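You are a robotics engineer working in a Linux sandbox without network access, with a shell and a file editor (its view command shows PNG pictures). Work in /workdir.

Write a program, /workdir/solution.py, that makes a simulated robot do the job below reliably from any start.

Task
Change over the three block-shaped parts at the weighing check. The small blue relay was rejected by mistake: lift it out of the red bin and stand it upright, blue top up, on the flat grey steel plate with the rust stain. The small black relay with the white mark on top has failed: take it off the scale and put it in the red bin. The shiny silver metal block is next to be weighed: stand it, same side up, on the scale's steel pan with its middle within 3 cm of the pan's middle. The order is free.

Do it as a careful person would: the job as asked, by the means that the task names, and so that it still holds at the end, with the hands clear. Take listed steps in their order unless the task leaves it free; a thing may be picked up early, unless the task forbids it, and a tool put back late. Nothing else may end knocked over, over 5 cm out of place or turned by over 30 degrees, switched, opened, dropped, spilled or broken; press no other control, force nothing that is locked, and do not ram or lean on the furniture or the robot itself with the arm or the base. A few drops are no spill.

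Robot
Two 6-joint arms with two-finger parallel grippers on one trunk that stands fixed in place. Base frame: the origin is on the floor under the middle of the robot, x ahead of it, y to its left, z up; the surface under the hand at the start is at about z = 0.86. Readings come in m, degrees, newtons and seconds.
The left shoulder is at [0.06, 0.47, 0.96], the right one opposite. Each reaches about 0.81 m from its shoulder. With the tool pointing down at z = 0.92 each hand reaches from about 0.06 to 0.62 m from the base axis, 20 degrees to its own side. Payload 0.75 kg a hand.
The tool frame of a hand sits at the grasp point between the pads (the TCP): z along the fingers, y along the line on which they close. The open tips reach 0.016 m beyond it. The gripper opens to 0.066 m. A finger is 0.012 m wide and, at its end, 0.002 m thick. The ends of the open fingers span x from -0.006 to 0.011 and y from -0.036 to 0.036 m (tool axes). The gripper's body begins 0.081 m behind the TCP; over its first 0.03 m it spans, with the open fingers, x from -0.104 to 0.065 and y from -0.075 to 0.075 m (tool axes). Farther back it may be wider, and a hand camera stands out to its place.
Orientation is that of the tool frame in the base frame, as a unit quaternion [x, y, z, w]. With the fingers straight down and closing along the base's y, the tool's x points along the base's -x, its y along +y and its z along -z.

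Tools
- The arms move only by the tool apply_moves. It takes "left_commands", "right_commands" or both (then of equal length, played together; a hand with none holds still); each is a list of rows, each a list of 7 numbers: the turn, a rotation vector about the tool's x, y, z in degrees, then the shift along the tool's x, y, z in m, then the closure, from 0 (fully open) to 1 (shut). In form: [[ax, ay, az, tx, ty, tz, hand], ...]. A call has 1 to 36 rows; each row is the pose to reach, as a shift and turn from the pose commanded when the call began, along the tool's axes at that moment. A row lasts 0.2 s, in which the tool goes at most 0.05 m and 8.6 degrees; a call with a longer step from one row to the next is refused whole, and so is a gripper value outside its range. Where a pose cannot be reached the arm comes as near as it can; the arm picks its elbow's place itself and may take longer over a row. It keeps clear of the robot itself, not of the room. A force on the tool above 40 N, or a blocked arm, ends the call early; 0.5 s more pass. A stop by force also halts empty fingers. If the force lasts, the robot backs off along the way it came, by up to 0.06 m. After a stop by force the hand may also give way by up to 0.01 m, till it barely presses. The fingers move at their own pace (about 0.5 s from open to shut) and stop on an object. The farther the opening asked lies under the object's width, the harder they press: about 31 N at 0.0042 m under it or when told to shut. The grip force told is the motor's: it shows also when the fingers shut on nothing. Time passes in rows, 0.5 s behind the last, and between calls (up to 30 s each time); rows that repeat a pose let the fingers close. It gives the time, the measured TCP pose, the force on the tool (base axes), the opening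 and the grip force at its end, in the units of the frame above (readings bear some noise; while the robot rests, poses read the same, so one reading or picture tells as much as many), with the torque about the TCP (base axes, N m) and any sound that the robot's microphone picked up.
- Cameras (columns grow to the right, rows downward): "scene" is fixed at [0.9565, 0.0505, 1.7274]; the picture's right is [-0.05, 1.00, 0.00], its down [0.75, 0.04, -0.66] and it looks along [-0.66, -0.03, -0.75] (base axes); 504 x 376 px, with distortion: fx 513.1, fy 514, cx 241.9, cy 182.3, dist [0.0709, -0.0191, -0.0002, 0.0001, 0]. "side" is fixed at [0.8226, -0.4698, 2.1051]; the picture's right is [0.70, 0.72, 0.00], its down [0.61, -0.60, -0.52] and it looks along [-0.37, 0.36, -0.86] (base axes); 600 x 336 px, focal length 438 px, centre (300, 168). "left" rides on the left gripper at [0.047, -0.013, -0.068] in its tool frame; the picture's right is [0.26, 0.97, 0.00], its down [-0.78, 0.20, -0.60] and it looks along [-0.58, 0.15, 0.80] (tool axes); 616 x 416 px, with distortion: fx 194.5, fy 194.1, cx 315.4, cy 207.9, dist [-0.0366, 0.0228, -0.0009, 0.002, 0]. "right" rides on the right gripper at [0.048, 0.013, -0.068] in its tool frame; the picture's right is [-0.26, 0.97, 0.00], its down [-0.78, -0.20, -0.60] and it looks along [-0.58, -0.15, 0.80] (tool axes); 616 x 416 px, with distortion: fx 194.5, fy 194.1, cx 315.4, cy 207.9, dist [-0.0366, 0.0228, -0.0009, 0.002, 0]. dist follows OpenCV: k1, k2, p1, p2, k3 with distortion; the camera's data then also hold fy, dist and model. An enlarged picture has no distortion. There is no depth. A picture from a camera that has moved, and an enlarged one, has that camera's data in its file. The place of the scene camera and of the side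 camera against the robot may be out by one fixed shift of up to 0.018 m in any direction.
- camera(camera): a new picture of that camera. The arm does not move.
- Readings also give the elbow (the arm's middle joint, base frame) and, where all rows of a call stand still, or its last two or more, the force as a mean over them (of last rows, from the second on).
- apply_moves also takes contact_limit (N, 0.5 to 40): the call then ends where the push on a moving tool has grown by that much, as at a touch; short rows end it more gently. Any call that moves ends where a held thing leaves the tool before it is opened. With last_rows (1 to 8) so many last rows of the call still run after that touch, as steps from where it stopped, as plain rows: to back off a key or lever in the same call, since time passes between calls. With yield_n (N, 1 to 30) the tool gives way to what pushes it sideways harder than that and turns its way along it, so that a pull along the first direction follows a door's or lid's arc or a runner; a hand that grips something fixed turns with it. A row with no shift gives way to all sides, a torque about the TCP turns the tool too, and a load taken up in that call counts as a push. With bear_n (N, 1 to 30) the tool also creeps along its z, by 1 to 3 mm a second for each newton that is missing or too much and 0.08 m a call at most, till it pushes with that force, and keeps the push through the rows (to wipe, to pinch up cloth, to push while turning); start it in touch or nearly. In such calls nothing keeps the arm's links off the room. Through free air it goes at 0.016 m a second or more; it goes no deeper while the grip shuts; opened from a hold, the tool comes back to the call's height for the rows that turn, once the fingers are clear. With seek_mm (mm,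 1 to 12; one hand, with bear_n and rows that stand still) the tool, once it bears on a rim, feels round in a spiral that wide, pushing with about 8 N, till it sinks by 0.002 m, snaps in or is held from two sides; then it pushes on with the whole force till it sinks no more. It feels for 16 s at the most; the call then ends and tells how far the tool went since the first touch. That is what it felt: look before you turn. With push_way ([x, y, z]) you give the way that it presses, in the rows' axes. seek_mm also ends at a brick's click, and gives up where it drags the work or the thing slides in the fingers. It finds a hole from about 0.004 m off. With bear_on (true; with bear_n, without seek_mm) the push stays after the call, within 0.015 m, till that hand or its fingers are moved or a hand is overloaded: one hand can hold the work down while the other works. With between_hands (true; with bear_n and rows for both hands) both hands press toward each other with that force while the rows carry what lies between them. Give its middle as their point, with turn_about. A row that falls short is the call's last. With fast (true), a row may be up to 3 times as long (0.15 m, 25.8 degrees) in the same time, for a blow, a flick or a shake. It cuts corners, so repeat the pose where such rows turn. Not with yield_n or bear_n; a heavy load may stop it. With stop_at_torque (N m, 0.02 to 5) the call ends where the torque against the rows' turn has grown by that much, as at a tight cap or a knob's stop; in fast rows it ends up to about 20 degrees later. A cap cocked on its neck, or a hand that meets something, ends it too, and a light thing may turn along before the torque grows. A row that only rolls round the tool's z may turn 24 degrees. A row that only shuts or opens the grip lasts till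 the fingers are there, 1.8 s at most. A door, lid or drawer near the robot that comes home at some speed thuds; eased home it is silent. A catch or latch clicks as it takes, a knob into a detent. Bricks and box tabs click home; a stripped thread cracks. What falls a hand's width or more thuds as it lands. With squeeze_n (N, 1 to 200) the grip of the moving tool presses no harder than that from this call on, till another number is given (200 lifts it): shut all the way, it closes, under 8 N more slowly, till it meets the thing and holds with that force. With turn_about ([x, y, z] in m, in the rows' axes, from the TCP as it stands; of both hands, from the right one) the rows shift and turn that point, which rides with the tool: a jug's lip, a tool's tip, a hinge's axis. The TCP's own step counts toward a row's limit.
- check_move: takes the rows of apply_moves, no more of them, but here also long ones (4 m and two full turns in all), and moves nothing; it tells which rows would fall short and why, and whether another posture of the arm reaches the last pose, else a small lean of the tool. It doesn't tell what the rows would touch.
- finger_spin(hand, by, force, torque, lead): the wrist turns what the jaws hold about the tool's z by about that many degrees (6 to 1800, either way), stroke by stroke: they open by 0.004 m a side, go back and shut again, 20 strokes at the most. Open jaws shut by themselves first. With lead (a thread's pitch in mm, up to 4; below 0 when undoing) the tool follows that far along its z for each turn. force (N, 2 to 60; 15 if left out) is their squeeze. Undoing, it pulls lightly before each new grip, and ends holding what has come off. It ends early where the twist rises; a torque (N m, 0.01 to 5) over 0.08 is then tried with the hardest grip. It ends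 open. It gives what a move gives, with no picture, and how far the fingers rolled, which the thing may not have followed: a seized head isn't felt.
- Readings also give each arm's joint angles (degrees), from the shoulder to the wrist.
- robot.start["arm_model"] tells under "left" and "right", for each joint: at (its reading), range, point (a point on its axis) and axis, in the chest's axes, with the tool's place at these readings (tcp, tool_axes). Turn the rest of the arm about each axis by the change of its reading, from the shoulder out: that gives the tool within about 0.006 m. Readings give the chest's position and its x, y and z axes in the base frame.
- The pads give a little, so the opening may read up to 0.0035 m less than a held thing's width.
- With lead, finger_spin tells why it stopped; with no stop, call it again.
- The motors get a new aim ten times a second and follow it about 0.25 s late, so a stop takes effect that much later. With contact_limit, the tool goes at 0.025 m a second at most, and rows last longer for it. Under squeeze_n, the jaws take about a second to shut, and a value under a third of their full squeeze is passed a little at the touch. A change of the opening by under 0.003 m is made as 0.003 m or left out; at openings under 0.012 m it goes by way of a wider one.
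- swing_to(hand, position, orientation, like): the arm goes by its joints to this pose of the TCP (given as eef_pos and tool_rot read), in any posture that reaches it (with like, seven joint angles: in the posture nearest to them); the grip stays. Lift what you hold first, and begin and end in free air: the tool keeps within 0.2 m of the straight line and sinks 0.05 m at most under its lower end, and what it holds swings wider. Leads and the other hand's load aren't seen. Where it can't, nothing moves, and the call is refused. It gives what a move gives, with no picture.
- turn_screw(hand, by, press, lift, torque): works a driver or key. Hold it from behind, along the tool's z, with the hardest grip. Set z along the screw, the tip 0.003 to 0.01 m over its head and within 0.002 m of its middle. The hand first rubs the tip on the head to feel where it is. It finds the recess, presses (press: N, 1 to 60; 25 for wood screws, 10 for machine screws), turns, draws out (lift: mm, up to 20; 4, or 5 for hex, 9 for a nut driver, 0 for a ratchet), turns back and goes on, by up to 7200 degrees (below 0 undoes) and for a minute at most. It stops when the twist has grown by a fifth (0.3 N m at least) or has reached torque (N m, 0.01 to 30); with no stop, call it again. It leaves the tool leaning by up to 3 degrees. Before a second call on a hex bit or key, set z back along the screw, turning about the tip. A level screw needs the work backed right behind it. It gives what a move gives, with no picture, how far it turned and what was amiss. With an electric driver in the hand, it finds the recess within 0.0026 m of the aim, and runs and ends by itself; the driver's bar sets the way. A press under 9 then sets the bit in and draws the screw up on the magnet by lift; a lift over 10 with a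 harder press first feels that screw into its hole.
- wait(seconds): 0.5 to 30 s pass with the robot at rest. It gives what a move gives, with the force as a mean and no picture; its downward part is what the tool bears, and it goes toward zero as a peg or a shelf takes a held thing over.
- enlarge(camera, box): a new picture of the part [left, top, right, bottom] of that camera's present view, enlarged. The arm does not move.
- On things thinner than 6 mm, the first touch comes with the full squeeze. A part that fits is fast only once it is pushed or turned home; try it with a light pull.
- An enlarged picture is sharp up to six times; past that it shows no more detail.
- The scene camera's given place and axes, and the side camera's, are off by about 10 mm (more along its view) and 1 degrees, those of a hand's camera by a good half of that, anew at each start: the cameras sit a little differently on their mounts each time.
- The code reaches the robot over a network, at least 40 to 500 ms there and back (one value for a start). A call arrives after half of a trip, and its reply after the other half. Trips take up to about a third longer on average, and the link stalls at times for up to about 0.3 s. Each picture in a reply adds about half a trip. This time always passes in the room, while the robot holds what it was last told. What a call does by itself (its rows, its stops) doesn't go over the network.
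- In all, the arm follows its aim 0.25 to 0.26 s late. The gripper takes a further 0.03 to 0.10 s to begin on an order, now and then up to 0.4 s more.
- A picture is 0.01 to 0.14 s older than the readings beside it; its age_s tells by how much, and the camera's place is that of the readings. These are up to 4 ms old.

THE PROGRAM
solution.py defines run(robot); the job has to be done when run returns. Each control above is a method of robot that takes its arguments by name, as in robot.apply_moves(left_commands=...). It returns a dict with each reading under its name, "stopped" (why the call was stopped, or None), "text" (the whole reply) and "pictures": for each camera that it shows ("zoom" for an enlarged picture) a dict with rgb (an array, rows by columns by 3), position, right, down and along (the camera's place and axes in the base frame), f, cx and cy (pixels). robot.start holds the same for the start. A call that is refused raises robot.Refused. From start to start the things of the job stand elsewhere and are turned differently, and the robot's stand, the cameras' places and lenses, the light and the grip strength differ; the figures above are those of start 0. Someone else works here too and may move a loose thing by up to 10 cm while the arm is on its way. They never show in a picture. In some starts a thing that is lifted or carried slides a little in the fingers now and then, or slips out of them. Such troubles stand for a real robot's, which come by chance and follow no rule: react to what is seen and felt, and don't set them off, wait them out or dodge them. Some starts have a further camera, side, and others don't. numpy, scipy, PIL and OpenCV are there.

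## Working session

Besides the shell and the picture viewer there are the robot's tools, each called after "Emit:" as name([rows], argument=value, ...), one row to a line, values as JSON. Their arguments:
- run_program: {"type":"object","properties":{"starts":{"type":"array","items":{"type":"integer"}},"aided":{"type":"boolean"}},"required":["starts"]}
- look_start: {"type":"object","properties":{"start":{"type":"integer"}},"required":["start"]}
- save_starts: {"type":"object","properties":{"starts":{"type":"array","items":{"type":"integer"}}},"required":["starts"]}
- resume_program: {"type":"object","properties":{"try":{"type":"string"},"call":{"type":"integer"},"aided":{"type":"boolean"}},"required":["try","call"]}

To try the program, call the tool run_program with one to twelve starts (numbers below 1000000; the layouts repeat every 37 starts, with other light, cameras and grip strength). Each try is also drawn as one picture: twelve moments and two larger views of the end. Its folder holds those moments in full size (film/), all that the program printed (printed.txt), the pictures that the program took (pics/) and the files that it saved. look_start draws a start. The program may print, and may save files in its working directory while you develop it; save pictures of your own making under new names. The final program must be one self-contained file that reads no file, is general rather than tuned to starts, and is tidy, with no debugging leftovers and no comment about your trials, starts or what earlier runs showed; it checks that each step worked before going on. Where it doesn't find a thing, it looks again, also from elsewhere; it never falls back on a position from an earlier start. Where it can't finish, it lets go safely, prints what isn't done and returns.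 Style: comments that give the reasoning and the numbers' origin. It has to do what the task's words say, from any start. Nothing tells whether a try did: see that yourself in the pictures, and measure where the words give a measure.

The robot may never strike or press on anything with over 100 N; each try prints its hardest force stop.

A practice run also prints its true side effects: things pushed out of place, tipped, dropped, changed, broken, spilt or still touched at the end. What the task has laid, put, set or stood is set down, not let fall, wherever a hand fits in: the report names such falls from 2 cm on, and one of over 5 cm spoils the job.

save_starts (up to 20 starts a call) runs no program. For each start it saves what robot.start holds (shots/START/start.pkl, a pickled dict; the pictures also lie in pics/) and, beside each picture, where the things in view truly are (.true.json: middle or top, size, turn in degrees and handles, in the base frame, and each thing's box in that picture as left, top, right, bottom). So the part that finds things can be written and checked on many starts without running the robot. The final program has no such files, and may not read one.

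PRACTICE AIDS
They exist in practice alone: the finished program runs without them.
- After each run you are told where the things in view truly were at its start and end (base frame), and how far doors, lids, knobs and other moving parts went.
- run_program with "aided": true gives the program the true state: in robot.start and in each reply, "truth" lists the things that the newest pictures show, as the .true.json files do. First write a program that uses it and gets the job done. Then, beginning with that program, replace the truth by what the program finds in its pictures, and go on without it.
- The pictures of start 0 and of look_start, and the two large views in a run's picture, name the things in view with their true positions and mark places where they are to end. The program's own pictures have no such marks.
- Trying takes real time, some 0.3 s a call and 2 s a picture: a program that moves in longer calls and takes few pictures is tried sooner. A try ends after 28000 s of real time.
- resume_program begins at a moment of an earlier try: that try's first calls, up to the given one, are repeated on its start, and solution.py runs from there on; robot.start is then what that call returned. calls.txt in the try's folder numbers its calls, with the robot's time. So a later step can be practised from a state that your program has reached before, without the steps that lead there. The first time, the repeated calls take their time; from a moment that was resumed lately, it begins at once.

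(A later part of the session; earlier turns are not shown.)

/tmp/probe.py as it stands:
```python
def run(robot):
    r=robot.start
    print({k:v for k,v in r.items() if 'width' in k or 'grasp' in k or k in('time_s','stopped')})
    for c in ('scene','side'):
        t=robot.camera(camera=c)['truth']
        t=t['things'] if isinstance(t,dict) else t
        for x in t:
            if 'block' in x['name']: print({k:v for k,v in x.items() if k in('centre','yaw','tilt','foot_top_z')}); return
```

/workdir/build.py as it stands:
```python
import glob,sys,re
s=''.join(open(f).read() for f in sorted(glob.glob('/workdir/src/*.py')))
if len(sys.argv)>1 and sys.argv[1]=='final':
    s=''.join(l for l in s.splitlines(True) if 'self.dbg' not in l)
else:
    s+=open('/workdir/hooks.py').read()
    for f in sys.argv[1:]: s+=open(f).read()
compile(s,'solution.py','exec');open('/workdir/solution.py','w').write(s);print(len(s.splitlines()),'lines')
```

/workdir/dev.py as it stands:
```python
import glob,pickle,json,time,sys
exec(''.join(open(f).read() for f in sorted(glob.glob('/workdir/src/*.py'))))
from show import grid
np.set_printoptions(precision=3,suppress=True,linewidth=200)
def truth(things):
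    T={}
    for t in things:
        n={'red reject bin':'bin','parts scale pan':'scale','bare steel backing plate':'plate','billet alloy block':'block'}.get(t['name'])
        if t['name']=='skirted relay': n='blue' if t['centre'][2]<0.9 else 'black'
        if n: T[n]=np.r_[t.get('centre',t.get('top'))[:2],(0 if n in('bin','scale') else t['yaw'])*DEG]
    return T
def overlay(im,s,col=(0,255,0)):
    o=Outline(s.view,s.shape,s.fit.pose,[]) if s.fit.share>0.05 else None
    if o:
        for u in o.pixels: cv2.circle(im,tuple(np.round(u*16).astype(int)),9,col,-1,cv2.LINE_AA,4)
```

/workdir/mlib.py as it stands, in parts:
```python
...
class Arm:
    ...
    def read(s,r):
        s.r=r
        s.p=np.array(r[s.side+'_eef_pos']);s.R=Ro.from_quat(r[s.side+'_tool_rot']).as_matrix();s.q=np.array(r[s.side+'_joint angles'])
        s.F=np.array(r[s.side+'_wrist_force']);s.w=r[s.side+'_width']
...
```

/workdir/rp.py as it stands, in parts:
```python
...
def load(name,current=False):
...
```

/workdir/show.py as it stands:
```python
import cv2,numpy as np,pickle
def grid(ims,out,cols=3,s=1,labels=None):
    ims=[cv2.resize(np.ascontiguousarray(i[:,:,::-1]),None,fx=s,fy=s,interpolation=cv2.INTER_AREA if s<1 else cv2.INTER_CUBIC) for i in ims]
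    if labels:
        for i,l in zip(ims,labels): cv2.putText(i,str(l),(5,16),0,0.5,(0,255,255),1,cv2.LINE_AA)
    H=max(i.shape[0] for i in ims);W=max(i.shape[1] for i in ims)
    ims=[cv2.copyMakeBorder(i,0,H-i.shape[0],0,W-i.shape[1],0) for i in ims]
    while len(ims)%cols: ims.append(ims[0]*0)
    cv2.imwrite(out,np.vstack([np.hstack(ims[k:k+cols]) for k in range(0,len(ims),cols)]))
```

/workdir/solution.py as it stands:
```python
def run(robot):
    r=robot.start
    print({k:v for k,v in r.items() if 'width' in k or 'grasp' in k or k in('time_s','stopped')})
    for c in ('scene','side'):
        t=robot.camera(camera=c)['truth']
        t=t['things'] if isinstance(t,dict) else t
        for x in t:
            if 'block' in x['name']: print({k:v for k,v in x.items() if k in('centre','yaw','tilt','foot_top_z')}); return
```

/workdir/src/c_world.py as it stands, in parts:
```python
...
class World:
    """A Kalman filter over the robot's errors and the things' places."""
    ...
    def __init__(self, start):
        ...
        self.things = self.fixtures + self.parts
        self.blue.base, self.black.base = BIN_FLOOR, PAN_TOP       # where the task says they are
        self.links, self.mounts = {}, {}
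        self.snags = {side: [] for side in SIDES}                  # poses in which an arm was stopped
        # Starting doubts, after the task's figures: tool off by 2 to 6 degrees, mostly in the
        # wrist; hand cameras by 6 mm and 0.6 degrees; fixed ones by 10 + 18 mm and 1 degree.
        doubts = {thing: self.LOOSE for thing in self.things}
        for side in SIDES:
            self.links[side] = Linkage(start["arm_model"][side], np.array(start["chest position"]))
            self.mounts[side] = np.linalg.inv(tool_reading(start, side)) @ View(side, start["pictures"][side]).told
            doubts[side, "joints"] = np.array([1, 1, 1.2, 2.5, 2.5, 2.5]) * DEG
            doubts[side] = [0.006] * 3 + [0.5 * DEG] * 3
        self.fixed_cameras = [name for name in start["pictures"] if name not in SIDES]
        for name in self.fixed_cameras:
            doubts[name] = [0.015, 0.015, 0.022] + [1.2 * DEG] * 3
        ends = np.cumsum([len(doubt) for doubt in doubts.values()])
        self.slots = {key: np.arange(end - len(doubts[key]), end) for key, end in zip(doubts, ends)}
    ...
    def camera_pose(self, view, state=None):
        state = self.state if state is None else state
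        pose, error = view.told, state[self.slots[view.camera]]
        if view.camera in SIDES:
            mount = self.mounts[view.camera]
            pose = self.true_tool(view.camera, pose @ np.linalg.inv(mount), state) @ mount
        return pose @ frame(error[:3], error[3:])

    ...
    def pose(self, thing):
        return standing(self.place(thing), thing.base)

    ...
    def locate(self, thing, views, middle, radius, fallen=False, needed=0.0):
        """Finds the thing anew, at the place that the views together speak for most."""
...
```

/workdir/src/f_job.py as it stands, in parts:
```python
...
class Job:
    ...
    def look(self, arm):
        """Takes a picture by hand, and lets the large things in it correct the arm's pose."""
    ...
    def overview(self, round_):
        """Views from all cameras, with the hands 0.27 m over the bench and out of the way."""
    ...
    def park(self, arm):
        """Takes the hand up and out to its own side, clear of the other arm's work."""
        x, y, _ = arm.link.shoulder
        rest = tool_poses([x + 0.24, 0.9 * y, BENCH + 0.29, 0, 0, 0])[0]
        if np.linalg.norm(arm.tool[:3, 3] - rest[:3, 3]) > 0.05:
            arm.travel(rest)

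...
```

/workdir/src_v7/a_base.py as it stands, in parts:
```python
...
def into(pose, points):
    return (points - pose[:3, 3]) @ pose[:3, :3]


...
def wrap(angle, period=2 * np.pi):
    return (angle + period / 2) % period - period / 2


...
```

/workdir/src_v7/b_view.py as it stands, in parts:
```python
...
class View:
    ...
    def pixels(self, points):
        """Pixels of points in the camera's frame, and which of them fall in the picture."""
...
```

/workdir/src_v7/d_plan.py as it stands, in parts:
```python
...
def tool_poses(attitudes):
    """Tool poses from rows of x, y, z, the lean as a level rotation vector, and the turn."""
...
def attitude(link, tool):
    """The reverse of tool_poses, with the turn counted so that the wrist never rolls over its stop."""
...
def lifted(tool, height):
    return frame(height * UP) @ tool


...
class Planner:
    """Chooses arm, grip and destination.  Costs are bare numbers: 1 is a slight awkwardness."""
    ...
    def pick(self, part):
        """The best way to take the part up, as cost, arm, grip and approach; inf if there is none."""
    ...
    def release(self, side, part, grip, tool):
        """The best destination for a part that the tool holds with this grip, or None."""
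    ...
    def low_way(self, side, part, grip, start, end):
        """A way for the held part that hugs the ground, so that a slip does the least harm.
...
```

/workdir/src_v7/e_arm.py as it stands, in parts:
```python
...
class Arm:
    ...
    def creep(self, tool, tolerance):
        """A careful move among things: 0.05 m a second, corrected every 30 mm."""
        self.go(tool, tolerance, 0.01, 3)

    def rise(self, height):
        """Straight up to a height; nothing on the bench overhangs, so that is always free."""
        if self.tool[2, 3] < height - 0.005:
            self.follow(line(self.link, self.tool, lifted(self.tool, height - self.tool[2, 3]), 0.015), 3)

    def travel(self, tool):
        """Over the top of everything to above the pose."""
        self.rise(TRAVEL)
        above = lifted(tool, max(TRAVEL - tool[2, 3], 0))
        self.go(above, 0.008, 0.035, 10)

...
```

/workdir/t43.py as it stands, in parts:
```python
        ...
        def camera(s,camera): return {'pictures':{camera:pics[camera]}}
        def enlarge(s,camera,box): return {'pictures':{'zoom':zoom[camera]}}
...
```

Emit:
resume_program(try="runs/052_start926", call=246, aided=true)

```text
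start 926: the program ran to its end; ended at 360 s after 1 calls; force stops 0; side effects: billet block tipped; billet block was dropped, not set down; billet alloy block was let fall 16 cm into its place; picture: runs/056_start926/film.png
truly, at the start (base frame, m): skirted relay middle [0.45, 0.1, 0.887], turned -90.0 degrees; bare steel backing plate middle [0.352, 0.286, 0.865], turned -110.0 degrees; skirted relay middle [0.406, -0.226, 0.933], turned 2.0 degrees; red reject bin middle [0.49, 0.1, 0.922], turned -90.0 degrees; billet alloy block middle [0.288, 0.059, 0.883], turned -53.0 degrees; parts scale pan top [0.445, -0.21, 0.91], turned 180.0 degrees; scale power key middle [0.265, -0.27, 0.894], slid to -0.0 (shut 0.0, open 0.002); parts scale middle [0.41, -0.21, 0.885], turned 180.0 degrees; scale tare key middle [0.265, -0.32, 0.894], slid to -0.0 (shut 0.0, open 0.002)
truly, at the end (base frame, m): skirted relay middle [0.354, 0.282, 0.893], turned -106.0 degrees; bare steel backing plate middle [0.352, 0.286, 0.865], turned -110.0 degrees; skirted relay middle [0.464, 0.086, 0.878], turned -91.0 degrees; red reject bin middle [0.499, 0.102, 0.922], turned -90.0 degrees; billet alloy block middle [0.341, 0.096, 0.883], turned 69.0 degrees; parts scale pan top [0.445, -0.21, 0.91], turned 180.0 degrees; scale power key middle [0.265, -0.27, 0.894], slid to -0.0 (shut 0.0, open 0.002); parts scale middle [0.41, -0.21, 0.885], turned 180.0 degrees; scale tare key middle [0.265, -0.32, 0.894], slid to -0.0 (shut 0.0, open 0.002); wire brush middle [0.3, 0.6, 0.88], turned -90.0 degrees
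truly, parts that move: scale power key slides from 0 (shut) to 2 (open) mm: -0 at the start, -0 to -0 on the way, -0 at the end; scale tare key slides from 0 (shut) to 2 (open) mm: -0 at the start, -0 to -0 on the way, -0 at the end; degreaser spray bottle trigger turns from 0 (shut) to 20 (open) degrees: -0 at the start, -0 to -0 on the way, -0 at the end
{'stopped': None, 'time_s': 359.5, 'left_width': 0.066, 'left_grasp_force': 0.0, 'right_width': 0.066, 'right_grasp_force': 0.0}
{'centre': [0.341, 0.096, 0.883], 'yaw': 69.0, 'tilt': 180, 'foot_top_z': [0.86, 0.906]}
```

Emit:
resume_program(try="runs/052_start926", call=275, aided=true)

```text
start 926: the program ran to its end; ended at 406 s after 1 calls; force stops 0; side effects: billet block tipped; billet block was dropped, not set down; billet alloy block was let fall 16 cm into its place; picture: runs/057_start926/film.png
truly, at the start (base frame, m): skirted relay middle [0.45, 0.1, 0.887], turned -90.0 degrees; bare steel backing plate middle [0.352, 0.286, 0.865], turned -110.0 degrees; skirted relay middle [0.406, -0.226, 0.933], turned 2.0 degrees; red reject bin middle [0.49, 0.1, 0.922], turned -90.0 degrees; billet alloy block middle [0.288, 0.059, 0.883], turned -53.0 degrees; parts scale pan top [0.445, -0.21, 0.91], turned 180.0 degrees; scale power key middle [0.265, -0.27, 0.894], slid to -0.0 (shut 0.0, open 0.002); parts scale middle [0.41, -0.21, 0.885], turned 180.0 degrees; scale tare key middle [0.265, -0.32, 0.894], slid to -0.0 (shut 0.0, open 0.002)
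truly, at the end (base frame, m): skirted relay middle [0.354, 0.282, 0.893], turned -106.0 degrees; bare steel backing plate middle [0.352, 0.286, 0.865], turned -110.0 degrees; skirted relay middle [0.464, 0.086, 0.878], turned -91.0 degrees; red reject bin middle [0.499, 0.102, 0.922], turned -90.0 degrees; billet alloy block middle [0.341, 0.096, 0.883], turned 69.0 degrees; parts scale pan top [0.445, -0.21, 0.91], turned 180.0 degrees; scale power key middle [0.265, -0.27, 0.894], slid to -0.0 (shut 0.0, open 0.002); parts scale middle [0.41, -0.21, 0.885], turned 180.0 degrees; scale tare key middle [0.265, -0.32, 0.894], slid to -0.0 (shut 0.0, open 0.002); wire brush middle [0.3, 0.6, 0.88], turned -90.0 degrees
truly, parts that move: scale power key slides from 0 (shut) to 2 (open) mm: -0 at the start, -0 to -0 on the way, -0 at the end; scale tare key slides from 0 (shut) to 2 (open) mm: -0 at the start, -0 to -0 on the way, -0 at the end; degreaser spray bottle trigger turns from 0 (shut) to 20 (open) degrees: -0 at the start, -0 to -0 on the way, -0 at the end
{'stopped': None, 'time_s': 405.9, 'left_width': 0.066, 'left_grasp_force': 0.0, 'right_width': 0.066, 'right_grasp_force': 0.0}
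{'centre': [0.341, 0.096, 0.883], 'yaw': 69.0, 'tilt': 180, 'foot_top_z': [0.86, 0.906]}
```

```bash
cd /workdir; cp final_v2.py solution.py; cat t13.py; python3 - <<'EOF'
import json,numpy as np
for n in '165_right 170_right 174_right 263_right 268_right 294_right 299_right 388_right 392_right 398_right'.split():
    j=json.load(open('/workdir/runs/052_start926/pics/'+n+'.json')); print(n,np.round(j['position'],3),np.round(j['along'],2),np.round(j['right'],2))
EOF
```

```text
from dev import *
def desc(W,side,tool):
    a=attitude(W.links[side],tool);return '%s yaw%4.0f st%.3f'%(side[0],a[5]/DEG,W.links[side].stretch(tool))
for st in map(int,sys.argv[1:]):
    S=pickle.load(open(f'shots/{st}/start.pkl','rb'))
    T=truth(sum([json.load(open(f'shots/{st}/pics/000_{c}.true.json'))['things'] for c in S['pictures']],[]))
    W=World(S);P=Planner(W)
    for n in T: th=getattr(W,n);W.put(th,th.shape,th.base,T[n])
    for n in('blue','black','block'):
        th=getattr(W,n);out=[];t0=time.time()
        for leg in range(3):
            c=P.pick(th);P.dbg=c[0];c=c[1:]
            if c[0] is None: out.append('NONE');break
            side,g=c;op=opening_for(grip_width(th.shape,g));pts,gr=hand_points(op);t=W.pose(th)@g
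            d=P.release(side,th,g,t);t2=d.pose@g
            out.append('[%.1f w%.0f t%3.0f h%.0f %s c%.0f -> %.2f,%.2f %s c%.0f]'%(P.dbg,grip_width(th.shape,g)*1000,np.arcsin(g[2,0])/DEG,g[2,3]*1000,desc(W,side,t),1000*W.clearance(carry(t,pts),th,gr),*d.pose[:2,3],desc(W,side,t2)[2:],1000*W.clearance(carry(t2,pts),th,gr)))
            W.put(th,d.shape,d.stand[2,3],place_of(d.stand))
            if d.stand[2,3]!=BENCH and (n!='block' or np.linalg.norm(d.stand[:2,3]-T['scale'][:2])<0.02): break
        print(st,n[:3],*out,'%.0fs'%(time.time()-t0),flush=True)
165_right [0.23  0.031 1.   ] [ 0.76  0.34 -0.56] [-0.36  0.93  0.07]
170_right [0.234 0.029 0.933] [ 0.76  0.34 -0.56] [-0.37  0.93  0.06]
174_right [0.234 0.028 0.958] [ 0.75  0.34 -0.56] [-0.37  0.92  0.06]
263_right [ 0.325 -0.038  1.024] [-0.35  0.36 -0.87] [-0.71 -0.7   0.  ]
268_right [ 0.321 -0.035  0.958] [-0.35  0.37 -0.86] [-0.72 -0.7  -0.  ]
294_right [ 0.289 -0.054  1.019] [ 0.31  0.63 -0.71] [-0.88  0.47  0.02]
299_right [ 0.288 -0.047  0.95 ] [ 0.33  0.62 -0.71] [-0.87  0.49  0.03]
388_right [0.225 0.021 0.965] [ 0.93  0.37 -0.06] [-0.36  0.92  0.17]
392_right [0.224 0.022 0.902] [ 0.92  0.38 -0.05] [-0.36  0.92  0.18]
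398_right [0.231 0.016 0.932] [ 0.85  0.53 -0.07] [-0.51  0.84  0.17]
```

```bash
cd /workdir; cat dev.py | head -40; cat > t44.py <<'EOF'
from dev import *
S=pickle.load(open('shots/1/start.pkl','rb'))
def world():
    W=World(S);P=Planner(W)
    W.put(W.bin,W.bin.shape,BENCH,[.49,.1,0]);W.put(W.scale,W.scale.shape,BENCH,[.445,-.21,0]);W.put(W.plate,W.plate.shape,BENCH,[.352,.286,-110*DEG])
    W.put(W.blue,W.blue.shape,PLATE_TOP,[.354,.282,0]);W.put(W.black,W.black.shapes[1],BIN_FLOOR,[.46,.085,0])
    return W,P
for pl in ([.288,.059,-53*DEG],[.294,-.005,-119*DEG],[.294,-.005,(-119+90)*DEG],[.341,.096,69*DEG],[.341,.096,159*DEG],[0.31,0.02,-30*DEG]):
    W,P=world();th=W.block;W.put(th,th.shape,BENCH,pl)
    c,side,g,ap=P.pick(th);t=W.pose(th)@g;d=P.release(side,th,g,t);link=W.links[side]
    hover=lifted(d.pose@g,HEADROOM);way=P.low_way(side,th,g,t,hover)
    print(np.round(pl,3),'cost %.1f'%c,side,'start',np.round(attitude(link,t)*[1,1,1,57.3,57.3,57.3],2),'end',np.round(attitude(link,hover)*[1,1,1,57.3,57.3,57.3],2))
    print('   ',[int(1000*((w@np.linalg.inv(g))[2,3]-BENCH)) for w in way])
EOF
OMP_NUM_THREADS=1 python3 t44.py
```

```text
import glob,pickle,json,time,sys
exec(''.join(open(f).read() for f in sorted(glob.glob('/workdir/src/*.py'))))
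from show import grid
np.set_printoptions(precision=3,suppress=True,linewidth=200)
def truth(things):
    T={}
    for t in things:
        n={'red reject bin':'bin','parts scale pan':'scale','bare steel backing plate':'plate','billet alloy block':'block'}.get(t['name'])
        if t['name']=='skirted relay': n='blue' if t['centre'][2]<0.9 else 'black'
        if n: T[n]=np.r_[t.get('centre',t.get('top'))[:2],(0 if n in('bin','scale') else t['yaw'])*DEG]
    return T
def overlay(im,s,col=(0,255,0)):
    o=Outline(s.view,s.shape,s.fit.pose,[]) if s.fit.share>0.05 else None
    if o:
        for u in o.pixels: cv2.circle(im,tuple(np.round(u*16).astype(int)),9,col,-1,cv2.LINE_AA,4)
[ 0.288  0.059 -0.925] cost 0.7 right start [  0.29   0.06   0.89  12.04 -15.97  37.  ] end [  0.45  -0.21   0.96  -0.   -20.    -0.  ]
    [27, 27, 27, 27, 27, 44, 62, 72, 72, 77, 77, 77, 77, 77, 77, 77, 77, 77, 77, 77, 77, 77, 77, 77]
[ 0.294 -0.005 -2.077] cost 0.5 right start [  0.29  -0.     0.89  -2.42  -4.37 151.01] end [  0.44  -0.21   0.96  -4.33  -2.5  120.01]
    [73, 73, 73, 73, 73, 73, 73, 73, 73, 73, 73, 73, 73, 73, 73, 73, 73, 73, 73]
[ 0.294 -0.005 -0.506] cost 0.1 right start [ 0.3  -0.    0.89  0.   -0.   61.  ] end [ 0.45 -0.21  0.96  0.   -0.   30.  ]
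    [73, 73, 73, 73, 73, 73, 73, 73, 73, 73, 73, 73, 73, 73, 73, 73, 73, 73, 73]
[0.341 0.096 1.204] cost 6.4 left start [  0.33   0.1    0.89 -10.75 -28.01 -21.  ] end [  0.28   0.     0.91 -15.   -25.98 -30.  ]
    [106, 106, 106, 101, 96, 79, 61, 44, 26, 26, 26, 26]
[0.341 0.096 2.775] cost 10.5 left start [  0.34   0.1    0.89 -10.75 -28.01 -21.  ] end [  0.31   0.     0.91 -15.   -25.98 -30.  ]
    [106, 106, 106, 106, 121, 136, 136, 136, 136]
[ 0.31   0.02  -0.524] cost 0.4 right start [ 0.31  0.02  0.89  8.66 -5.   60.  ] end [ 0.45 -0.21  0.96  5.   -8.66 30.  ]
    [67, 67, 67, 72, 72, 72, 72, 72, 72, 72, 72, 72, 72, 72, 72, 72, 72, 72, 72, 72]
```

```bash
cd /workdir; cat > solution.py <<'EOF'
def run(robot):
    r=robot.start
    print({k:v for k,v in r.items() if k.startswith('right') or k in('time_s','stopped')})
    print(r['text'][:260])
    for c in ('scene','side'):
        t=robot.camera(camera=c)['truth']
        t=t['things'] if isinstance(t,dict) else t
        for x in t:
            if 'block' in x['name']: print({k:v for k,v in x.items() if k in('centre','yaw','tilt','foot_top_z')}); return
EOF
cp solution.py /tmp/probe.py
```

```text
(no output)
```

Emit:
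resume_program(try="runs/052_start926", call=238, aided=true)

```text
start 926: the program ran to its end; ended at 346 s after 1 calls; force stops 0; side effects: billet block is still touched; picture: runs/058_start926/film.png
truly, at the start (base frame, m): skirted relay middle [0.45, 0.1, 0.887], turned -90.0 degrees; bare steel backing plate middle [0.352, 0.286, 0.865], turned -110.0 degrees; skirted relay middle [0.406, -0.226, 0.933], turned 2.0 degrees; red reject bin middle [0.49, 0.1, 0.922], turned -90.0 degrees; billet alloy block middle [0.288, 0.059, 0.883], turned -53.0 degrees; parts scale pan top [0.445, -0.21, 0.91], turned 180.0 degrees; scale power key middle [0.265, -0.27, 0.894], slid to -0.0 (shut 0.0, open 0.002); parts scale middle [0.41, -0.21, 0.885], turned 180.0 degrees; scale tare key middle [0.265, -0.32, 0.894], slid to -0.0 (shut 0.0, open 0.002)
truly, at the end (base frame, m): skirted relay middle [0.354, 0.282, 0.893], turned -106.0 degrees; bare steel backing plate middle [0.352, 0.286, 0.865], turned -110.0 degrees; skirted relay middle [0.46, 0.085, 0.878], turned -91.0 degrees; red reject bin middle [0.49, 0.1, 0.922], turned -90.0 degrees; billet alloy block middle [0.294, -0.004, 0.959], turned -119.0 degrees; parts scale pan top [0.445, -0.21, 0.91], turned 180.0 degrees; parts scale middle [0.41, -0.21, 0.885], turned 180.0 degrees; scale power key middle [0.265, -0.27, 0.894], slid to -0.0 (shut 0.0, open 0.002); wire brush middle [0.3, 0.6, 0.88], turned -90.0 degrees; scale tare key middle [0.265, -0.32, 0.894], slid to -0.0 (shut 0.0, open 0.002); sponge middle [0.535, 0.51, 0.876]; degreaser spray bottle trigger middle [0.535, 0.707, 1.085], turned to -0.0 degrees (shut 0.0, open 20.0); degreaser spray bottle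 middle [0.535, 0.67, 0.995], turned -90.0 degrees
truly, parts that move: scale power key slides from 0 (shut) to 2 (open) mm: -0 at the start, -0 to -0 on the way, -0 at the end; scale tare key slides from 0 (shut) to 2 (open) mm: -0 at the start, -0 to -0 on the way, -0 at the end; degreaser spray bottle trigger turns from 0 (shut) to 20 (open) degrees: -0 at the start, -0 to -0 on the way, -0 at the end
{'stopped': None, 'time_s': 345.7, 'right_eef_pos': [0.2931, -0.0051, 0.9602], 'right_tool_rot': [0.961, -0.27, 0.047, 0.027], 'right_wrist_force': [-0.8, -0.5, -11.6], 'right_wrist_torque': [0.36, -0.24, 0.03], 'right_width': 0.0409, 'right_grasp_force': 30.9, 'right_joint angles': [65.6, 36.8, 0.0, 54.4, -5.8, 91.1, -83.1], 'right_elbow': [0.1541, -0.263, 1.1651], "right joints allow a turn about the tool's z of": [250.0, -90.0]}
time_s: 345.7
left_eef_pos: [0.3116, 0.4156, 1.152]
left_tool_rot: [-0.002, 1.0, -0.009, 0.03]
left_wrist_force: [4.3, -1.5, -0.2]
left_wrist_torque: [-0.05, -0.11, 0.0]
left_width: 0.066
left_grasp_force: 0.0
left_joint angles: [11.9, -19.1, 0.0, 92.0, 0.4, 1
{'centre': [0.294, -0.004, 0.959], 'yaw': -119.0, 'tilt': 0, 'foot_top_z': [0.936, 0.982]}
```

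Emit:
resume_program(try="runs/052_start926", call=240, aided=true)

```text
start 926: the program ran to its end; ended at 348 s after 1 calls; force stops 0; side effects: billet block is still touched; picture: runs/059_start926/film.png
truly, at the start (base frame, m): skirted relay middle [0.45, 0.1, 0.887], turned -90.0 degrees; bare steel backing plate middle [0.352, 0.286, 0.865], turned -110.0 degrees; skirted relay middle [0.406, -0.226, 0.933], turned 2.0 degrees; red reject bin middle [0.49, 0.1, 0.922], turned -90.0 degrees; billet alloy block middle [0.288, 0.059, 0.883], turned -53.0 degrees; parts scale pan top [0.445, -0.21, 0.91], turned 180.0 degrees; scale power key middle [0.265, -0.27, 0.894], slid to -0.0 (shut 0.0, open 0.002); parts scale middle [0.41, -0.21, 0.885], turned 180.0 degrees; scale tare key middle [0.265, -0.32, 0.894], slid to -0.0 (shut 0.0, open 0.002)
truly, at the end (base frame, m): skirted relay middle [0.354, 0.282, 0.893], turned -106.0 degrees; bare steel backing plate middle [0.352, 0.286, 0.865], turned -110.0 degrees; skirted relay middle [0.46, 0.085, 0.878], turned -91.0 degrees; red reject bin middle [0.49, 0.1, 0.922], turned -90.0 degrees; billet alloy block middle [0.293, -0.005, 1.044], turned -119.0 degrees; parts scale pan top [0.445, -0.21, 0.91], turned 180.0 degrees; parts scale middle [0.41, -0.21, 0.885], turned 180.0 degrees; wire brush middle [0.3, 0.6, 0.88], turned -90.0 degrees; scale power key middle [0.265, -0.27, 0.894], slid to -0.0 (shut 0.0, open 0.002); scale tare key middle [0.265, -0.32, 0.894], slid to -0.0 (shut 0.0, open 0.002); sponge middle [0.535, 0.51, 0.876]; degreaser spray bottle trigger middle [0.535, 0.707, 1.085], turned to -0.0 degrees (shut 0.0, open 20.0); degreaser spray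 bottle middle [0.535, 0.67, 0.995], turned -90.0 degrees
truly, parts that move: scale power key slides from 0 (shut) to 2 (open) mm: -0 at the start, -0 to -0 on the way, -0 at the end; scale tare key slides from 0 (shut) to 2 (open) mm: -0 at the start, -0 to -0 on the way, -0 at the end; degreaser spray bottle trigger turns from 0 (shut) to 20 (open) degrees: -0 at the start, -0 to -0 on the way, -0 at the end
{'stopped': None, 'time_s': 347.9, 'right_eef_pos': [0.2924, -0.0068, 1.0446], 'right_tool_rot': [0.96, -0.272, 0.057, -0.027], 'right_wrist_force': [12.7, 27.8, 7.3], 'right_wrist_torque': [-0.35, 0.28, 0.01], 'right_width': 0.0409, 'right_grasp_force': 30.9, 'right_joint angles': [65.7, 32.1, 0.0, 46.4, -6.0, 97.5, -83.8], 'right_elbow': [0.1461, -0.279, 1.1831], "right joints allow a turn about the tool's z of": [250.0, -90.0]}
time_s: 347.9
left_eef_pos: [0.3115, 0.4157, 1.1521]
left_tool_rot: [-0.002, 1.0, -0.009, 0.03]
left_wrist_force: [4.1, -1.4, -0.1]
left_wrist_torque: [-0.05, -0.1, 0.0]
left_width: 0.066
left_grasp_force: 0.0
left_joint angles: [11.9, -19.1, 0.0, 92.0, 0.4, 1
{'centre': [0.293, -0.005, 1.044], 'yaw': -119.0, 'tilt': 6, 'foot_top_z': [1.018, 1.069]}
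```

Emit:
resume_program(try="runs/052_start926", call=239, aided=true)

```text
start 926: the program ran to its end; ended at 347 s after 1 calls; force stops 0; side effects: billet block is still touched; picture: runs/060_start926/film.png
truly, at the start (base frame, m): skirted relay middle [0.45, 0.1, 0.887], turned -90.0 degrees; bare steel backing plate middle [0.352, 0.286, 0.865], turned -110.0 degrees; skirted relay middle [0.406, -0.226, 0.933], turned 2.0 degrees; red reject bin middle [0.49, 0.1, 0.922], turned -90.0 degrees; billet alloy block middle [0.288, 0.059, 0.883], turned -53.0 degrees; parts scale pan top [0.445, -0.21, 0.91], turned 180.0 degrees; scale power key middle [0.265, -0.27, 0.894], slid to -0.0 (shut 0.0, open 0.002); parts scale middle [0.41, -0.21, 0.885], turned 180.0 degrees; scale tare key middle [0.265, -0.32, 0.894], slid to -0.0 (shut 0.0, open 0.002)
truly, at the end (base frame, m): skirted relay middle [0.354, 0.282, 0.893], turned -106.0 degrees; bare steel backing plate middle [0.352, 0.286, 0.865], turned -110.0 degrees; skirted relay middle [0.46, 0.085, 0.878], turned -91.0 degrees; red reject bin middle [0.49, 0.1, 0.922], turned -90.0 degrees; billet alloy block middle [0.294, -0.004, 1.01], turned -119.0 degrees; parts scale pan top [0.445, -0.21, 0.91], turned 180.0 degrees; parts scale middle [0.41, -0.21, 0.885], turned 180.0 degrees; scale power key middle [0.265, -0.27, 0.894], slid to -0.0 (shut 0.0, open 0.002); wire brush middle [0.3, 0.6, 0.88], turned -90.0 degrees; scale tare key middle [0.265, -0.32, 0.894], slid to -0.0 (shut 0.0, open 0.002); sponge middle [0.535, 0.51, 0.876]; degreaser spray bottle trigger middle [0.535, 0.707, 1.085], turned to -0.0 degrees (shut 0.0, open 20.0); degreaser spray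 bottle middle [0.535, 0.67, 0.995], turned -90.0 degrees
truly, parts that move: scale power key slides from 0 (shut) to 2 (open) mm: -0 at the start, -0 to -0 on the way, -0 at the end; scale tare key slides from 0 (shut) to 2 (open) mm: -0 at the start, -0 to -0 on the way, -0 at the end; degreaser spray bottle trigger turns from 0 (shut) to 20 (open) degrees: -0 at the start, -0 to -0 on the way, -0 at the end
{'stopped': None, 'time_s': 346.9, 'right_eef_pos': [0.2931, -0.0054, 1.0117], 'right_tool_rot': [0.961, -0.272, 0.05, 0.018], 'right_wrist_force': [-1.3, -3.3, -11.5], 'right_wrist_torque': [0.42, -0.06, 0.04], 'right_width': 0.0409, 'right_grasp_force': 30.9, 'right_joint angles': [65.7, 36.6, 0.0, 44.8, -6.1, 99.7, -83.7], 'right_elbow': [0.1531, -0.264, 1.1651], "right joints allow a turn about the tool's z of": [250.0, -90.0]}
time_s: 346.9
left_eef_pos: [0.3115, 0.4157, 1.1521]
left_tool_rot: [-0.002, 1.0, -0.009, 0.03]
left_wrist_force: [4.2, -1.5, -0.1]
left_wrist_torque: [-0.05, -0.1, 0.0]
left_width: 0.066
left_grasp_force: 0.0
left_joint angles: [11.9, -19.1, 0.0, 92.0, 0.4, 1
{'centre': [0.294, -0.004, 1.01], 'yaw': -119.0, 'tilt': 1, 'foot_top_z': [0.987, 1.034]}
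```

Emit:
resume_program(try="runs/052_start926", call=241, aided=true)

```text
start 926: the program ran to its end; ended at 350 s after 1 calls; force stops 0; side effects: billet block tipped; billet block was dropped, not set down; billet alloy block was let fall 16 cm into its place; picture: runs/061_start926/film.png
truly, at the start (base frame, m): skirted relay middle [0.45, 0.1, 0.887], turned -90.0 degrees; bare steel backing plate middle [0.352, 0.286, 0.865], turned -110.0 degrees; skirted relay middle [0.406, -0.226, 0.933], turned 2.0 degrees; red reject bin middle [0.49, 0.1, 0.922], turned -90.0 degrees; billet alloy block middle [0.288, 0.059, 0.883], turned -53.0 degrees; parts scale pan top [0.445, -0.21, 0.91], turned 180.0 degrees; scale power key middle [0.265, -0.27, 0.894], slid to -0.0 (shut 0.0, open 0.002); parts scale middle [0.41, -0.21, 0.885], turned 180.0 degrees; scale tare key middle [0.265, -0.32, 0.894], slid to -0.0 (shut 0.0, open 0.002)
truly, at the end (base frame, m): skirted relay middle [0.354, 0.282, 0.893], turned -106.0 degrees; bare steel backing plate middle [0.352, 0.286, 0.865], turned -110.0 degrees; skirted relay middle [0.464, 0.086, 0.878], turned -91.0 degrees; red reject bin middle [0.499, 0.102, 0.922], turned -90.0 degrees; billet alloy block middle [0.341, 0.096, 0.883], turned 69.0 degrees; parts scale pan top [0.445, -0.21, 0.91], turned 180.0 degrees; parts scale middle [0.41, -0.21, 0.885], turned 180.0 degrees; wire brush middle [0.3, 0.6, 0.88], turned -90.0 degrees; scale power key middle [0.265, -0.27, 0.894], slid to -0.0 (shut 0.0, open 0.002); scale tare key middle [0.265, -0.32, 0.894], slid to -0.0 (shut 0.0, open 0.002); sponge middle [0.535, 0.51, 0.876]; degreaser spray bottle trigger middle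 [0.535, 0.707, 1.085], turned to -0.0 degrees (shut 0.0, open 20.0); degreaser spray bottle middle [0.535, 0.67, 0.995], turned -90.0 degrees
truly, parts that move: scale power key slides from 0 (shut) to 2 (open) mm: -0 at the start, -0 to -0 on the way, -0 at the end; scale tare key slides from 0 (shut) to 2 (open) mm: -0 at the start, -0 to -0 on the way, -0 at the end; degreaser spray bottle trigger turns from 0 (shut) to 20 (open) degrees: -0 at the start, -0 to -0 on the way, -0 at the end
{'stopped': None, 'time_s': 349.9, 'right_eef_pos': [0.2917, -0.0067, 1.0429], 'right_tool_rot': [0.961, -0.271, 0.057, -0.027], 'right_wrist_force': [-5.2, -11.9, -7.0], 'right_mean force': [-4.54, -9.35, -6.01], 'right_wrist_torque': [0.21, -0.13, 0.01], 'right_width': 0.066, 'right_grasp_force': 0.1, 'right_joint angles': [65.7, 31.9, 0.0, 47.0, -6.0, 97.0, -83.8], 'right_elbow': [0.146, -0.2801, 1.1829], "right joints allow a turn about the tool's z of": [250.0, -90.0]}
time_s: 349.9
left_eef_pos: [0.3114, 0.4157, 1.1523]
left_tool_rot: [-0.002, 0.999, -0.009, 0.031]
left_wrist_force: [4.0, -1.4, 0.0]
left_mean force: [3.75, -1.13, 0.62]
left_wrist_torque: [-0.05, -0.1, -0.03]
left_width: 0.066
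left_grasp_force: 0.0
left_join
{'centre': [0.341, 0.096, 0.883], 'yaw': 69.0, 'tilt': 180, 'foot_top_z': [0.86, 0.906]}
```

```bash
cd /workdir; cp final_v2.py solution.py; python3 - <<'EOF'
import cv2,numpy as np,glob
ims=[]
def add(run,names):
    for n in names:
        im=cv2.imread(f'/workdir/runs/{run}/pics/{n}.png'); im=cv2.resize(im[50:330,170:450],None,fx=1.6,fy=1.6,interpolation=cv2.INTER_CUBIC); cv2.putText(im,n,(5,20),0,0.6,(0,255,255),2); ims.append(im)
add('052_start926','194_left 201_left 227_left 231_left 353_left 357_left 388_right 392_right 344_left 376_left 398_right 411_right'.split())
cv2.imwrite('/workdir/v/a.png',np.vstack([np.hstack(ims[i:i+4]) for i in (0,4,8)]))
EOF
```

```text
(no output)
```

View /workdir/v/a.png

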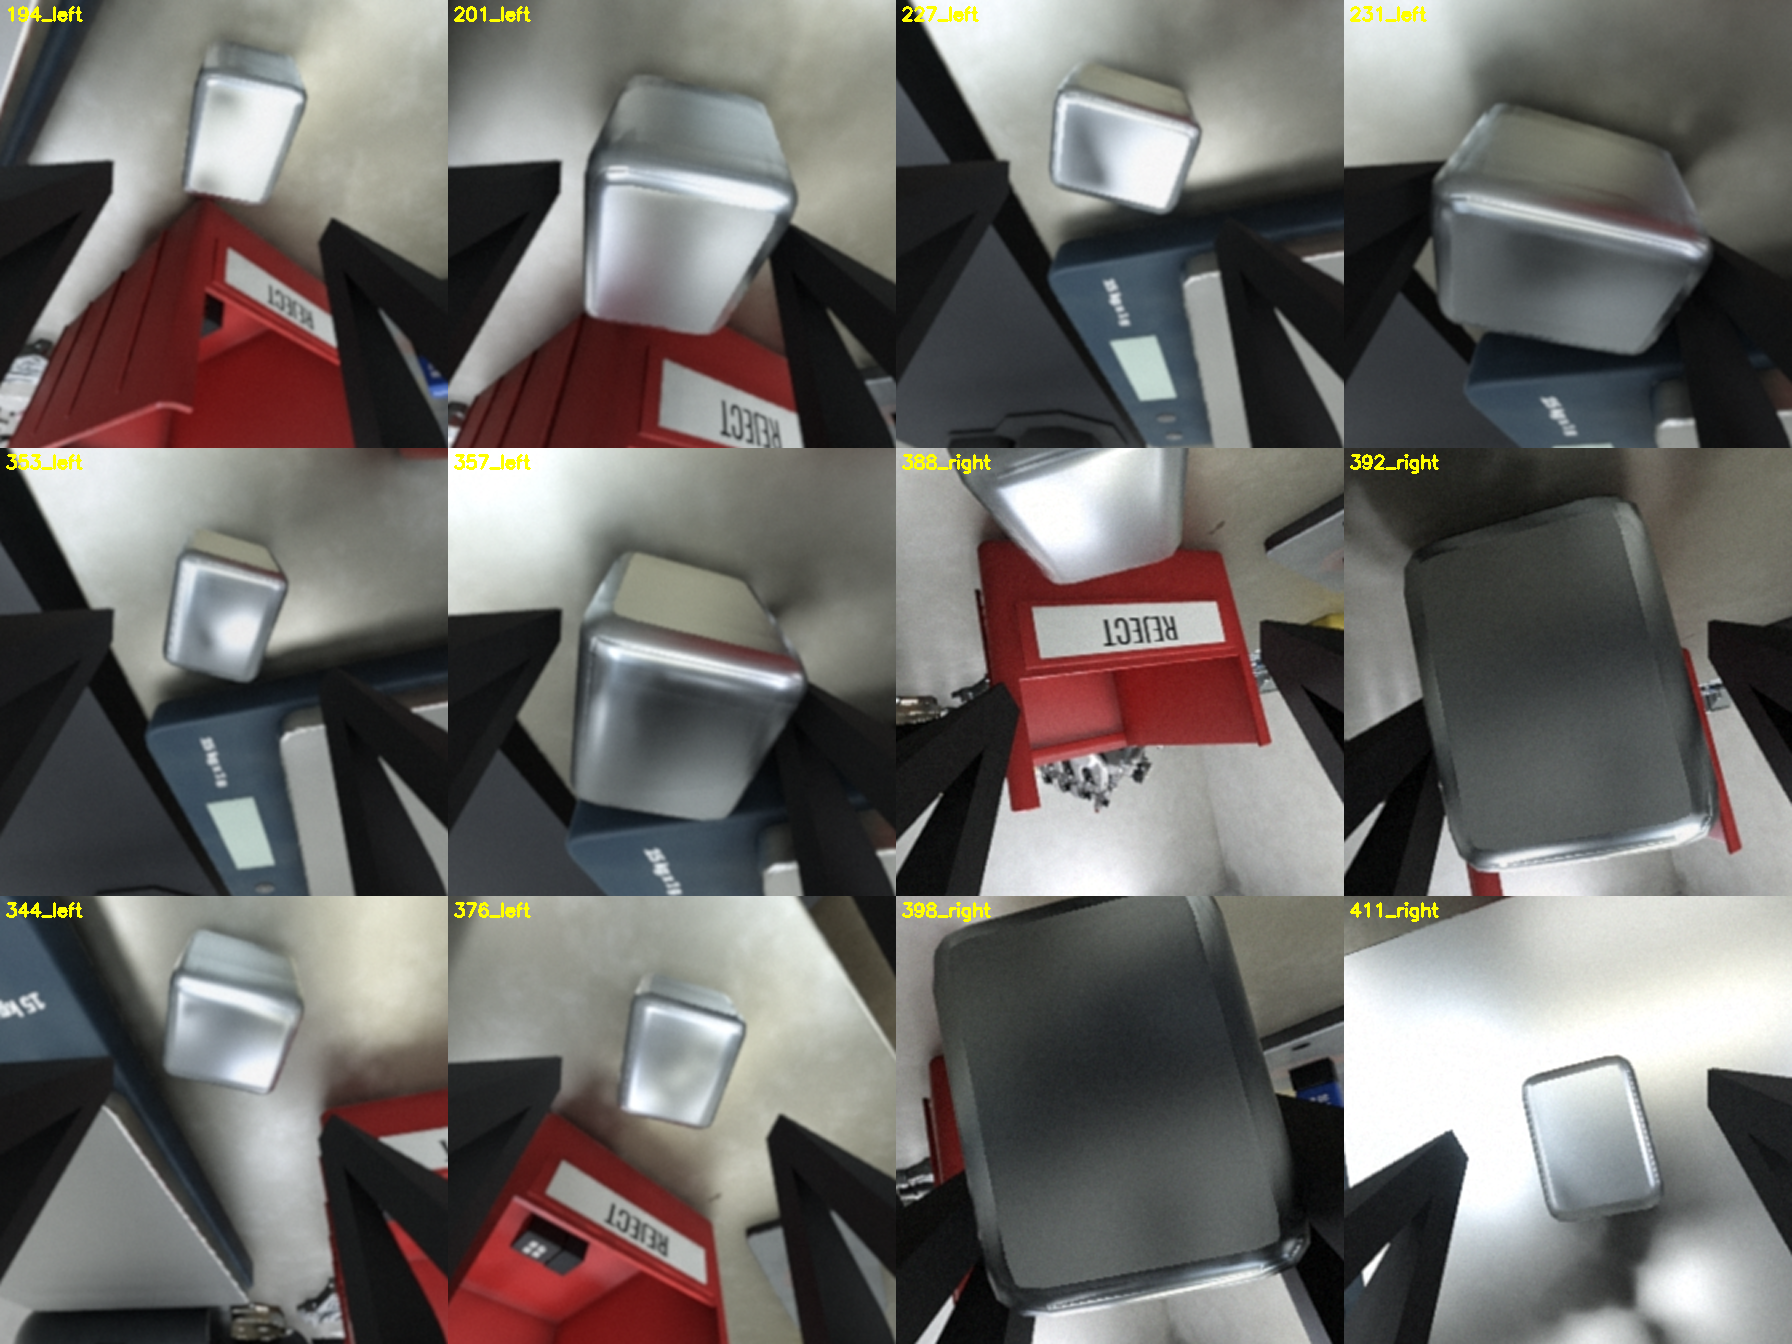

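```bash
cd /workdir; cat > inj9.py <<'EOF'

def run(robot):
    J=Job(robot);W=J.world
    for a in J.arms.values(): a.rise(TRAVEL)
    W.locate(W.bin,J.overview(0),*WHOLE_BENCH);v=J.overview(0);W.locate(W.scale,v,*WHOLE_BENCH)
    t=robot.camera(camera='side')['truth'];t=t['things'] if isinstance(t,dict) else t
    b=[x for x in t if 'block' in x['name']][0];print(b['centre'],b['yaw'],b['tilt'])
    J.park(J.arms['left']);A=J.arms['right'];ims=[]
    c=np.array(b['centre'])
    for k,(dyaw,h) in enumerate(((0,0.045),(0,0.08))):
        yaw=wrap(b['yaw']*DEG+np.pi/2-30*DEG,np.pi)+30*DEG+dyaw
        tool=tool_poses([c[0],c[1],c[2]+h+0.04,0,0,yaw])[0]
        if k==0: A.travel(tool)
        A.creep(tool,0.003)
        v=A.look();cam=W.camera_pose(v);px=v.pixels(into(cam,(c+[0,0,0.018])[None]))[0][0];r=0.045*195/np.linalg.norm(c-cam[:3,3])*1.15
        z=robot.enlarge(camera='right',box=[int(max(px[0]-r,0)),int(max(px[1]-r,0)),int(px[0]+r),int(px[1]+r)])['pictures']['zoom']['rgb']
        ims.append(cv2.resize(z,(700,700))[:,:,::-1])
    cv2.imwrite('cmp.png',np.hstack(ims))
EOF
python3 build.py inj9.py
```

```text
1911 lines
```

Emit:
resume_program(try="runs/052_start926", call=375, aided=true)

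```text
start 926: the program crashed; ended at 551 s after 0 calls; force stops 0; side effects: billet block tipped; billet block was dropped, not set down; billet alloy block was let fall 16 cm into its place; picture: runs/062_start926/film.png
truly, at the start (base frame, m): skirted relay middle [0.45, 0.1, 0.887], turned -90.0 degrees; bare steel backing plate middle [0.352, 0.286, 0.865], turned -110.0 degrees; skirted relay middle [0.406, -0.226, 0.933], turned 2.0 degrees; red reject bin middle [0.49, 0.1, 0.922], turned -90.0 degrees; billet alloy block middle [0.288, 0.059, 0.883], turned -53.0 degrees; parts scale pan top [0.445, -0.21, 0.91], turned 180.0 degrees; scale power key middle [0.265, -0.27, 0.894], slid to -0.0 (shut 0.0, open 0.002); parts scale middle [0.41, -0.21, 0.885], turned 180.0 degrees; scale tare key middle [0.265, -0.32, 0.894], slid to -0.0 (shut 0.0, open 0.002)
truly, at the end (base frame, m): skirted relay middle [0.354, 0.282, 0.893], turned -106.0 degrees; bare steel backing plate middle [0.352, 0.286, 0.865], turned -110.0 degrees; skirted relay middle [0.464, 0.086, 0.878], turned -91.0 degrees; red reject bin middle [0.499, 0.102, 0.922], turned -90.0 degrees; billet alloy block middle [0.341, 0.096, 0.883], turned 69.0 degrees; parts scale pan top [0.443, -0.21, 0.91], turned -180.0 degrees; scale power key middle [0.263, -0.27, 0.894], slid to -0.0 (shut 0.0, open 0.002); parts scale middle [0.408, -0.21, 0.885], turned -180.0 degrees; scale tare key middle [0.263, -0.32, 0.894], slid to -0.0 (shut 0.0, open 0.002); wire brush middle [0.3, 0.6, 0.88], turned -90.0 degrees
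truly, parts that move: scale power key slides from 0 (shut) to 2 (open) mm: -0 at the start, -0 to -0 on the way, -0 at the end; scale tare key slides from 0 (shut) to 2 (open) mm: -0 at the start, -0 to -0 on the way, -0 at the end; degreaser spray bottle trigger turns from 0 (shut) to 20 (open) degrees: -0 at the start, -0 to -0 on the way, -0 at the end
Traceback (most recent call last):
  File "solution.py", line 1896, in run
    J=Job(robot);W=J.world
  File "solution.py", line 1532, in __init__
    self.robot, self.world = robot, World(robot.start)
                                    ~~~~~^^^^^^^^^^^^^
  File "solution.py", line 695, in __init__
    self.mounts[side] = np.linalg.inv(tool_reading(start, side)) @ View(side, start["pictures"][side]).told
                                                                              ~~~~~~~~~~~~~~~~~^^^^^^
KeyError: 'left'
```

Emit:
resume_program(try="runs/052_start926", call=2, aided=true)

```text
start 926: the program crashed; ended at 2 s after 0 calls; force stops 0; side effects: none; picture: runs/063_start926/film.png
truly, at the start (base frame, m): skirted relay middle [0.45, 0.1, 0.887], turned -90.0 degrees; bare steel backing plate middle [0.352, 0.286, 0.865], turned -110.0 degrees; skirted relay middle [0.406, -0.226, 0.933], turned 2.0 degrees; red reject bin middle [0.49, 0.1, 0.922], turned -90.0 degrees; billet alloy block middle [0.288, 0.059, 0.883], turned -53.0 degrees; parts scale pan top [0.445, -0.21, 0.91], turned 180.0 degrees; scale power key middle [0.265, -0.27, 0.894], slid to -0.0 (shut 0.0, open 0.002); parts scale middle [0.41, -0.21, 0.885], turned 180.0 degrees; scale tare key middle [0.265, -0.32, 0.894], slid to -0.0 (shut 0.0, open 0.002)
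truly, at the end (base frame, m): skirted relay middle [0.45, 0.1, 0.887], turned -90.0 degrees; bare steel backing plate middle [0.352, 0.286, 0.865], turned -110.0 degrees; skirted relay middle [0.406, -0.226, 0.933], turned 2.0 degrees; red reject bin middle [0.49, 0.1, 0.922], turned -90.0 degrees; billet alloy block middle [0.288, 0.059, 0.883], turned -53.0 degrees; parts scale pan top [0.445, -0.21, 0.91], turned 180.0 degrees; scale power key middle [0.265, -0.27, 0.894], slid to -0.0 (shut 0.0, open 0.002); parts scale middle [0.41, -0.21, 0.885], turned 180.0 degrees; scale tare key middle [0.265, -0.32, 0.894], slid to -0.0 (shut 0.0, open 0.002); wire brush middle [0.3, 0.6, 0.88], turned -90.0 degrees
truly, parts that move: scale power key slides from 0 (shut) to 2 (open) mm: -0 at the start, -0 to -0 on the way, -0 at the end; scale tare key slides from 0 (shut) to 2 (open) mm: -0 at the start, -0 to -0 on the way, -0 at the end
Traceback (most recent call last):
  File "solution.py", line 1896, in run
    J=Job(robot);W=J.world
  File "solution.py", line 1532, in __init__
    self.robot, self.world = robot, World(robot.start)
                                    ~~~~~^^^^^^^^^^^^^
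  File "solution.py", line 695, in __init__
    self.mounts[side] = np.linalg.inv(tool_reading(start, side)) @ View(side, start["pictures"][side]).told
                                                                              ~~~~~~~~~~~~~~~~~^^^^^^
KeyError: 'left'
```

```bash
cd /workdir; python3 - <<'EOF'
import pickle
S=pickle.load(open('shots/1/start.pkl','rb'))
s=open('inj9.py').read()
s=s.replace("    J=Job(robot);W=J.world\n","""    st=dict(robot.wait(seconds=0.5));st['pictures']={c:robot.camera(camera=c)['pictures'][c] for c in('scene','side','left','right')}
    st['arm_model']=%r;st.setdefault('chest position',%r)
    class R:
        start=st
        def __getattr__(s,n): return getattr(robot,n)
    J=Job(R());W=J.world
"""%(S['arm_model'],list(S['chest position'])))
open('inj9.py','w').write(s)
EOF
python3 build.py inj9.py
```

```text
1916 lines
```

Emit:
resume_program(try="runs/052_start926", call=246, aided=true)

```text
start 926: the program ran to its end; ended at 380 s after 34 calls; force stops 0; side effects: billet block tipped; billet block was dropped, not set down; billet alloy block was let fall 16 cm into its place; picture: runs/064_start926/film.png
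truly, at the start (base frame, m): skirted relay middle [0.45, 0.1, 0.887], turned -90.0 degrees; bare steel backing plate middle [0.352, 0.286, 0.865], turned -110.0 degrees; skirted relay middle [0.406, -0.226, 0.933], turned 2.0 degrees; red reject bin middle [0.49, 0.1, 0.922], turned -90.0 degrees; billet alloy block middle [0.288, 0.059, 0.883], turned -53.0 degrees; parts scale pan top [0.445, -0.21, 0.91], turned 180.0 degrees; scale power key middle [0.265, -0.27, 0.894], slid to -0.0 (shut 0.0, open 0.002); parts scale middle [0.41, -0.21, 0.885], turned 180.0 degrees; scale tare key middle [0.265, -0.32, 0.894], slid to -0.0 (shut 0.0, open 0.002)
truly, at the end (base frame, m): skirted relay middle [0.354, 0.282, 0.893], turned -106.0 degrees; bare steel backing plate middle [0.352, 0.286, 0.865], turned -110.0 degrees; skirted relay middle [0.464, 0.086, 0.878], turned -91.0 degrees; red reject bin middle [0.499, 0.102, 0.922], turned -90.0 degrees; billet alloy block middle [0.341, 0.096, 0.883], turned 69.0 degrees; parts scale pan top [0.445, -0.21, 0.91], turned 180.0 degrees; wire brush middle [0.3, 0.6, 0.88], turned -90.0 degrees; parts scale middle [0.41, -0.21, 0.885], turned 180.0 degrees; sponge middle [0.535, 0.51, 0.876]; scale power key middle [0.265, -0.27, 0.894], slid to -0.0 (shut 0.0, open 0.002); degreaser spray bottle middle [0.535, 0.67, 0.995], turned -90.0 degrees; machined pump bracket middle [0.731, 0.048, 0.871], turned -90.0 degrees; steering hose fitting middle [0.741, 0.183, 0.87], turned -90.0 degrees; scale tare key middle [0.265, -0.32, 0.894], slid to -0.0 (shut 0.0, open 0.002)
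truly, parts that move: scale power key slides from 0 (shut) to 2 (open) mm: -0 at the start, -0 to -0 on the way, -0 at the end; scale tare key slides from 0 (shut) to 2 (open) mm: -0 at the start, -0 to -0 on the way, -0 at the end
[0.341, 0.096, 0.883] 69.0 180
```

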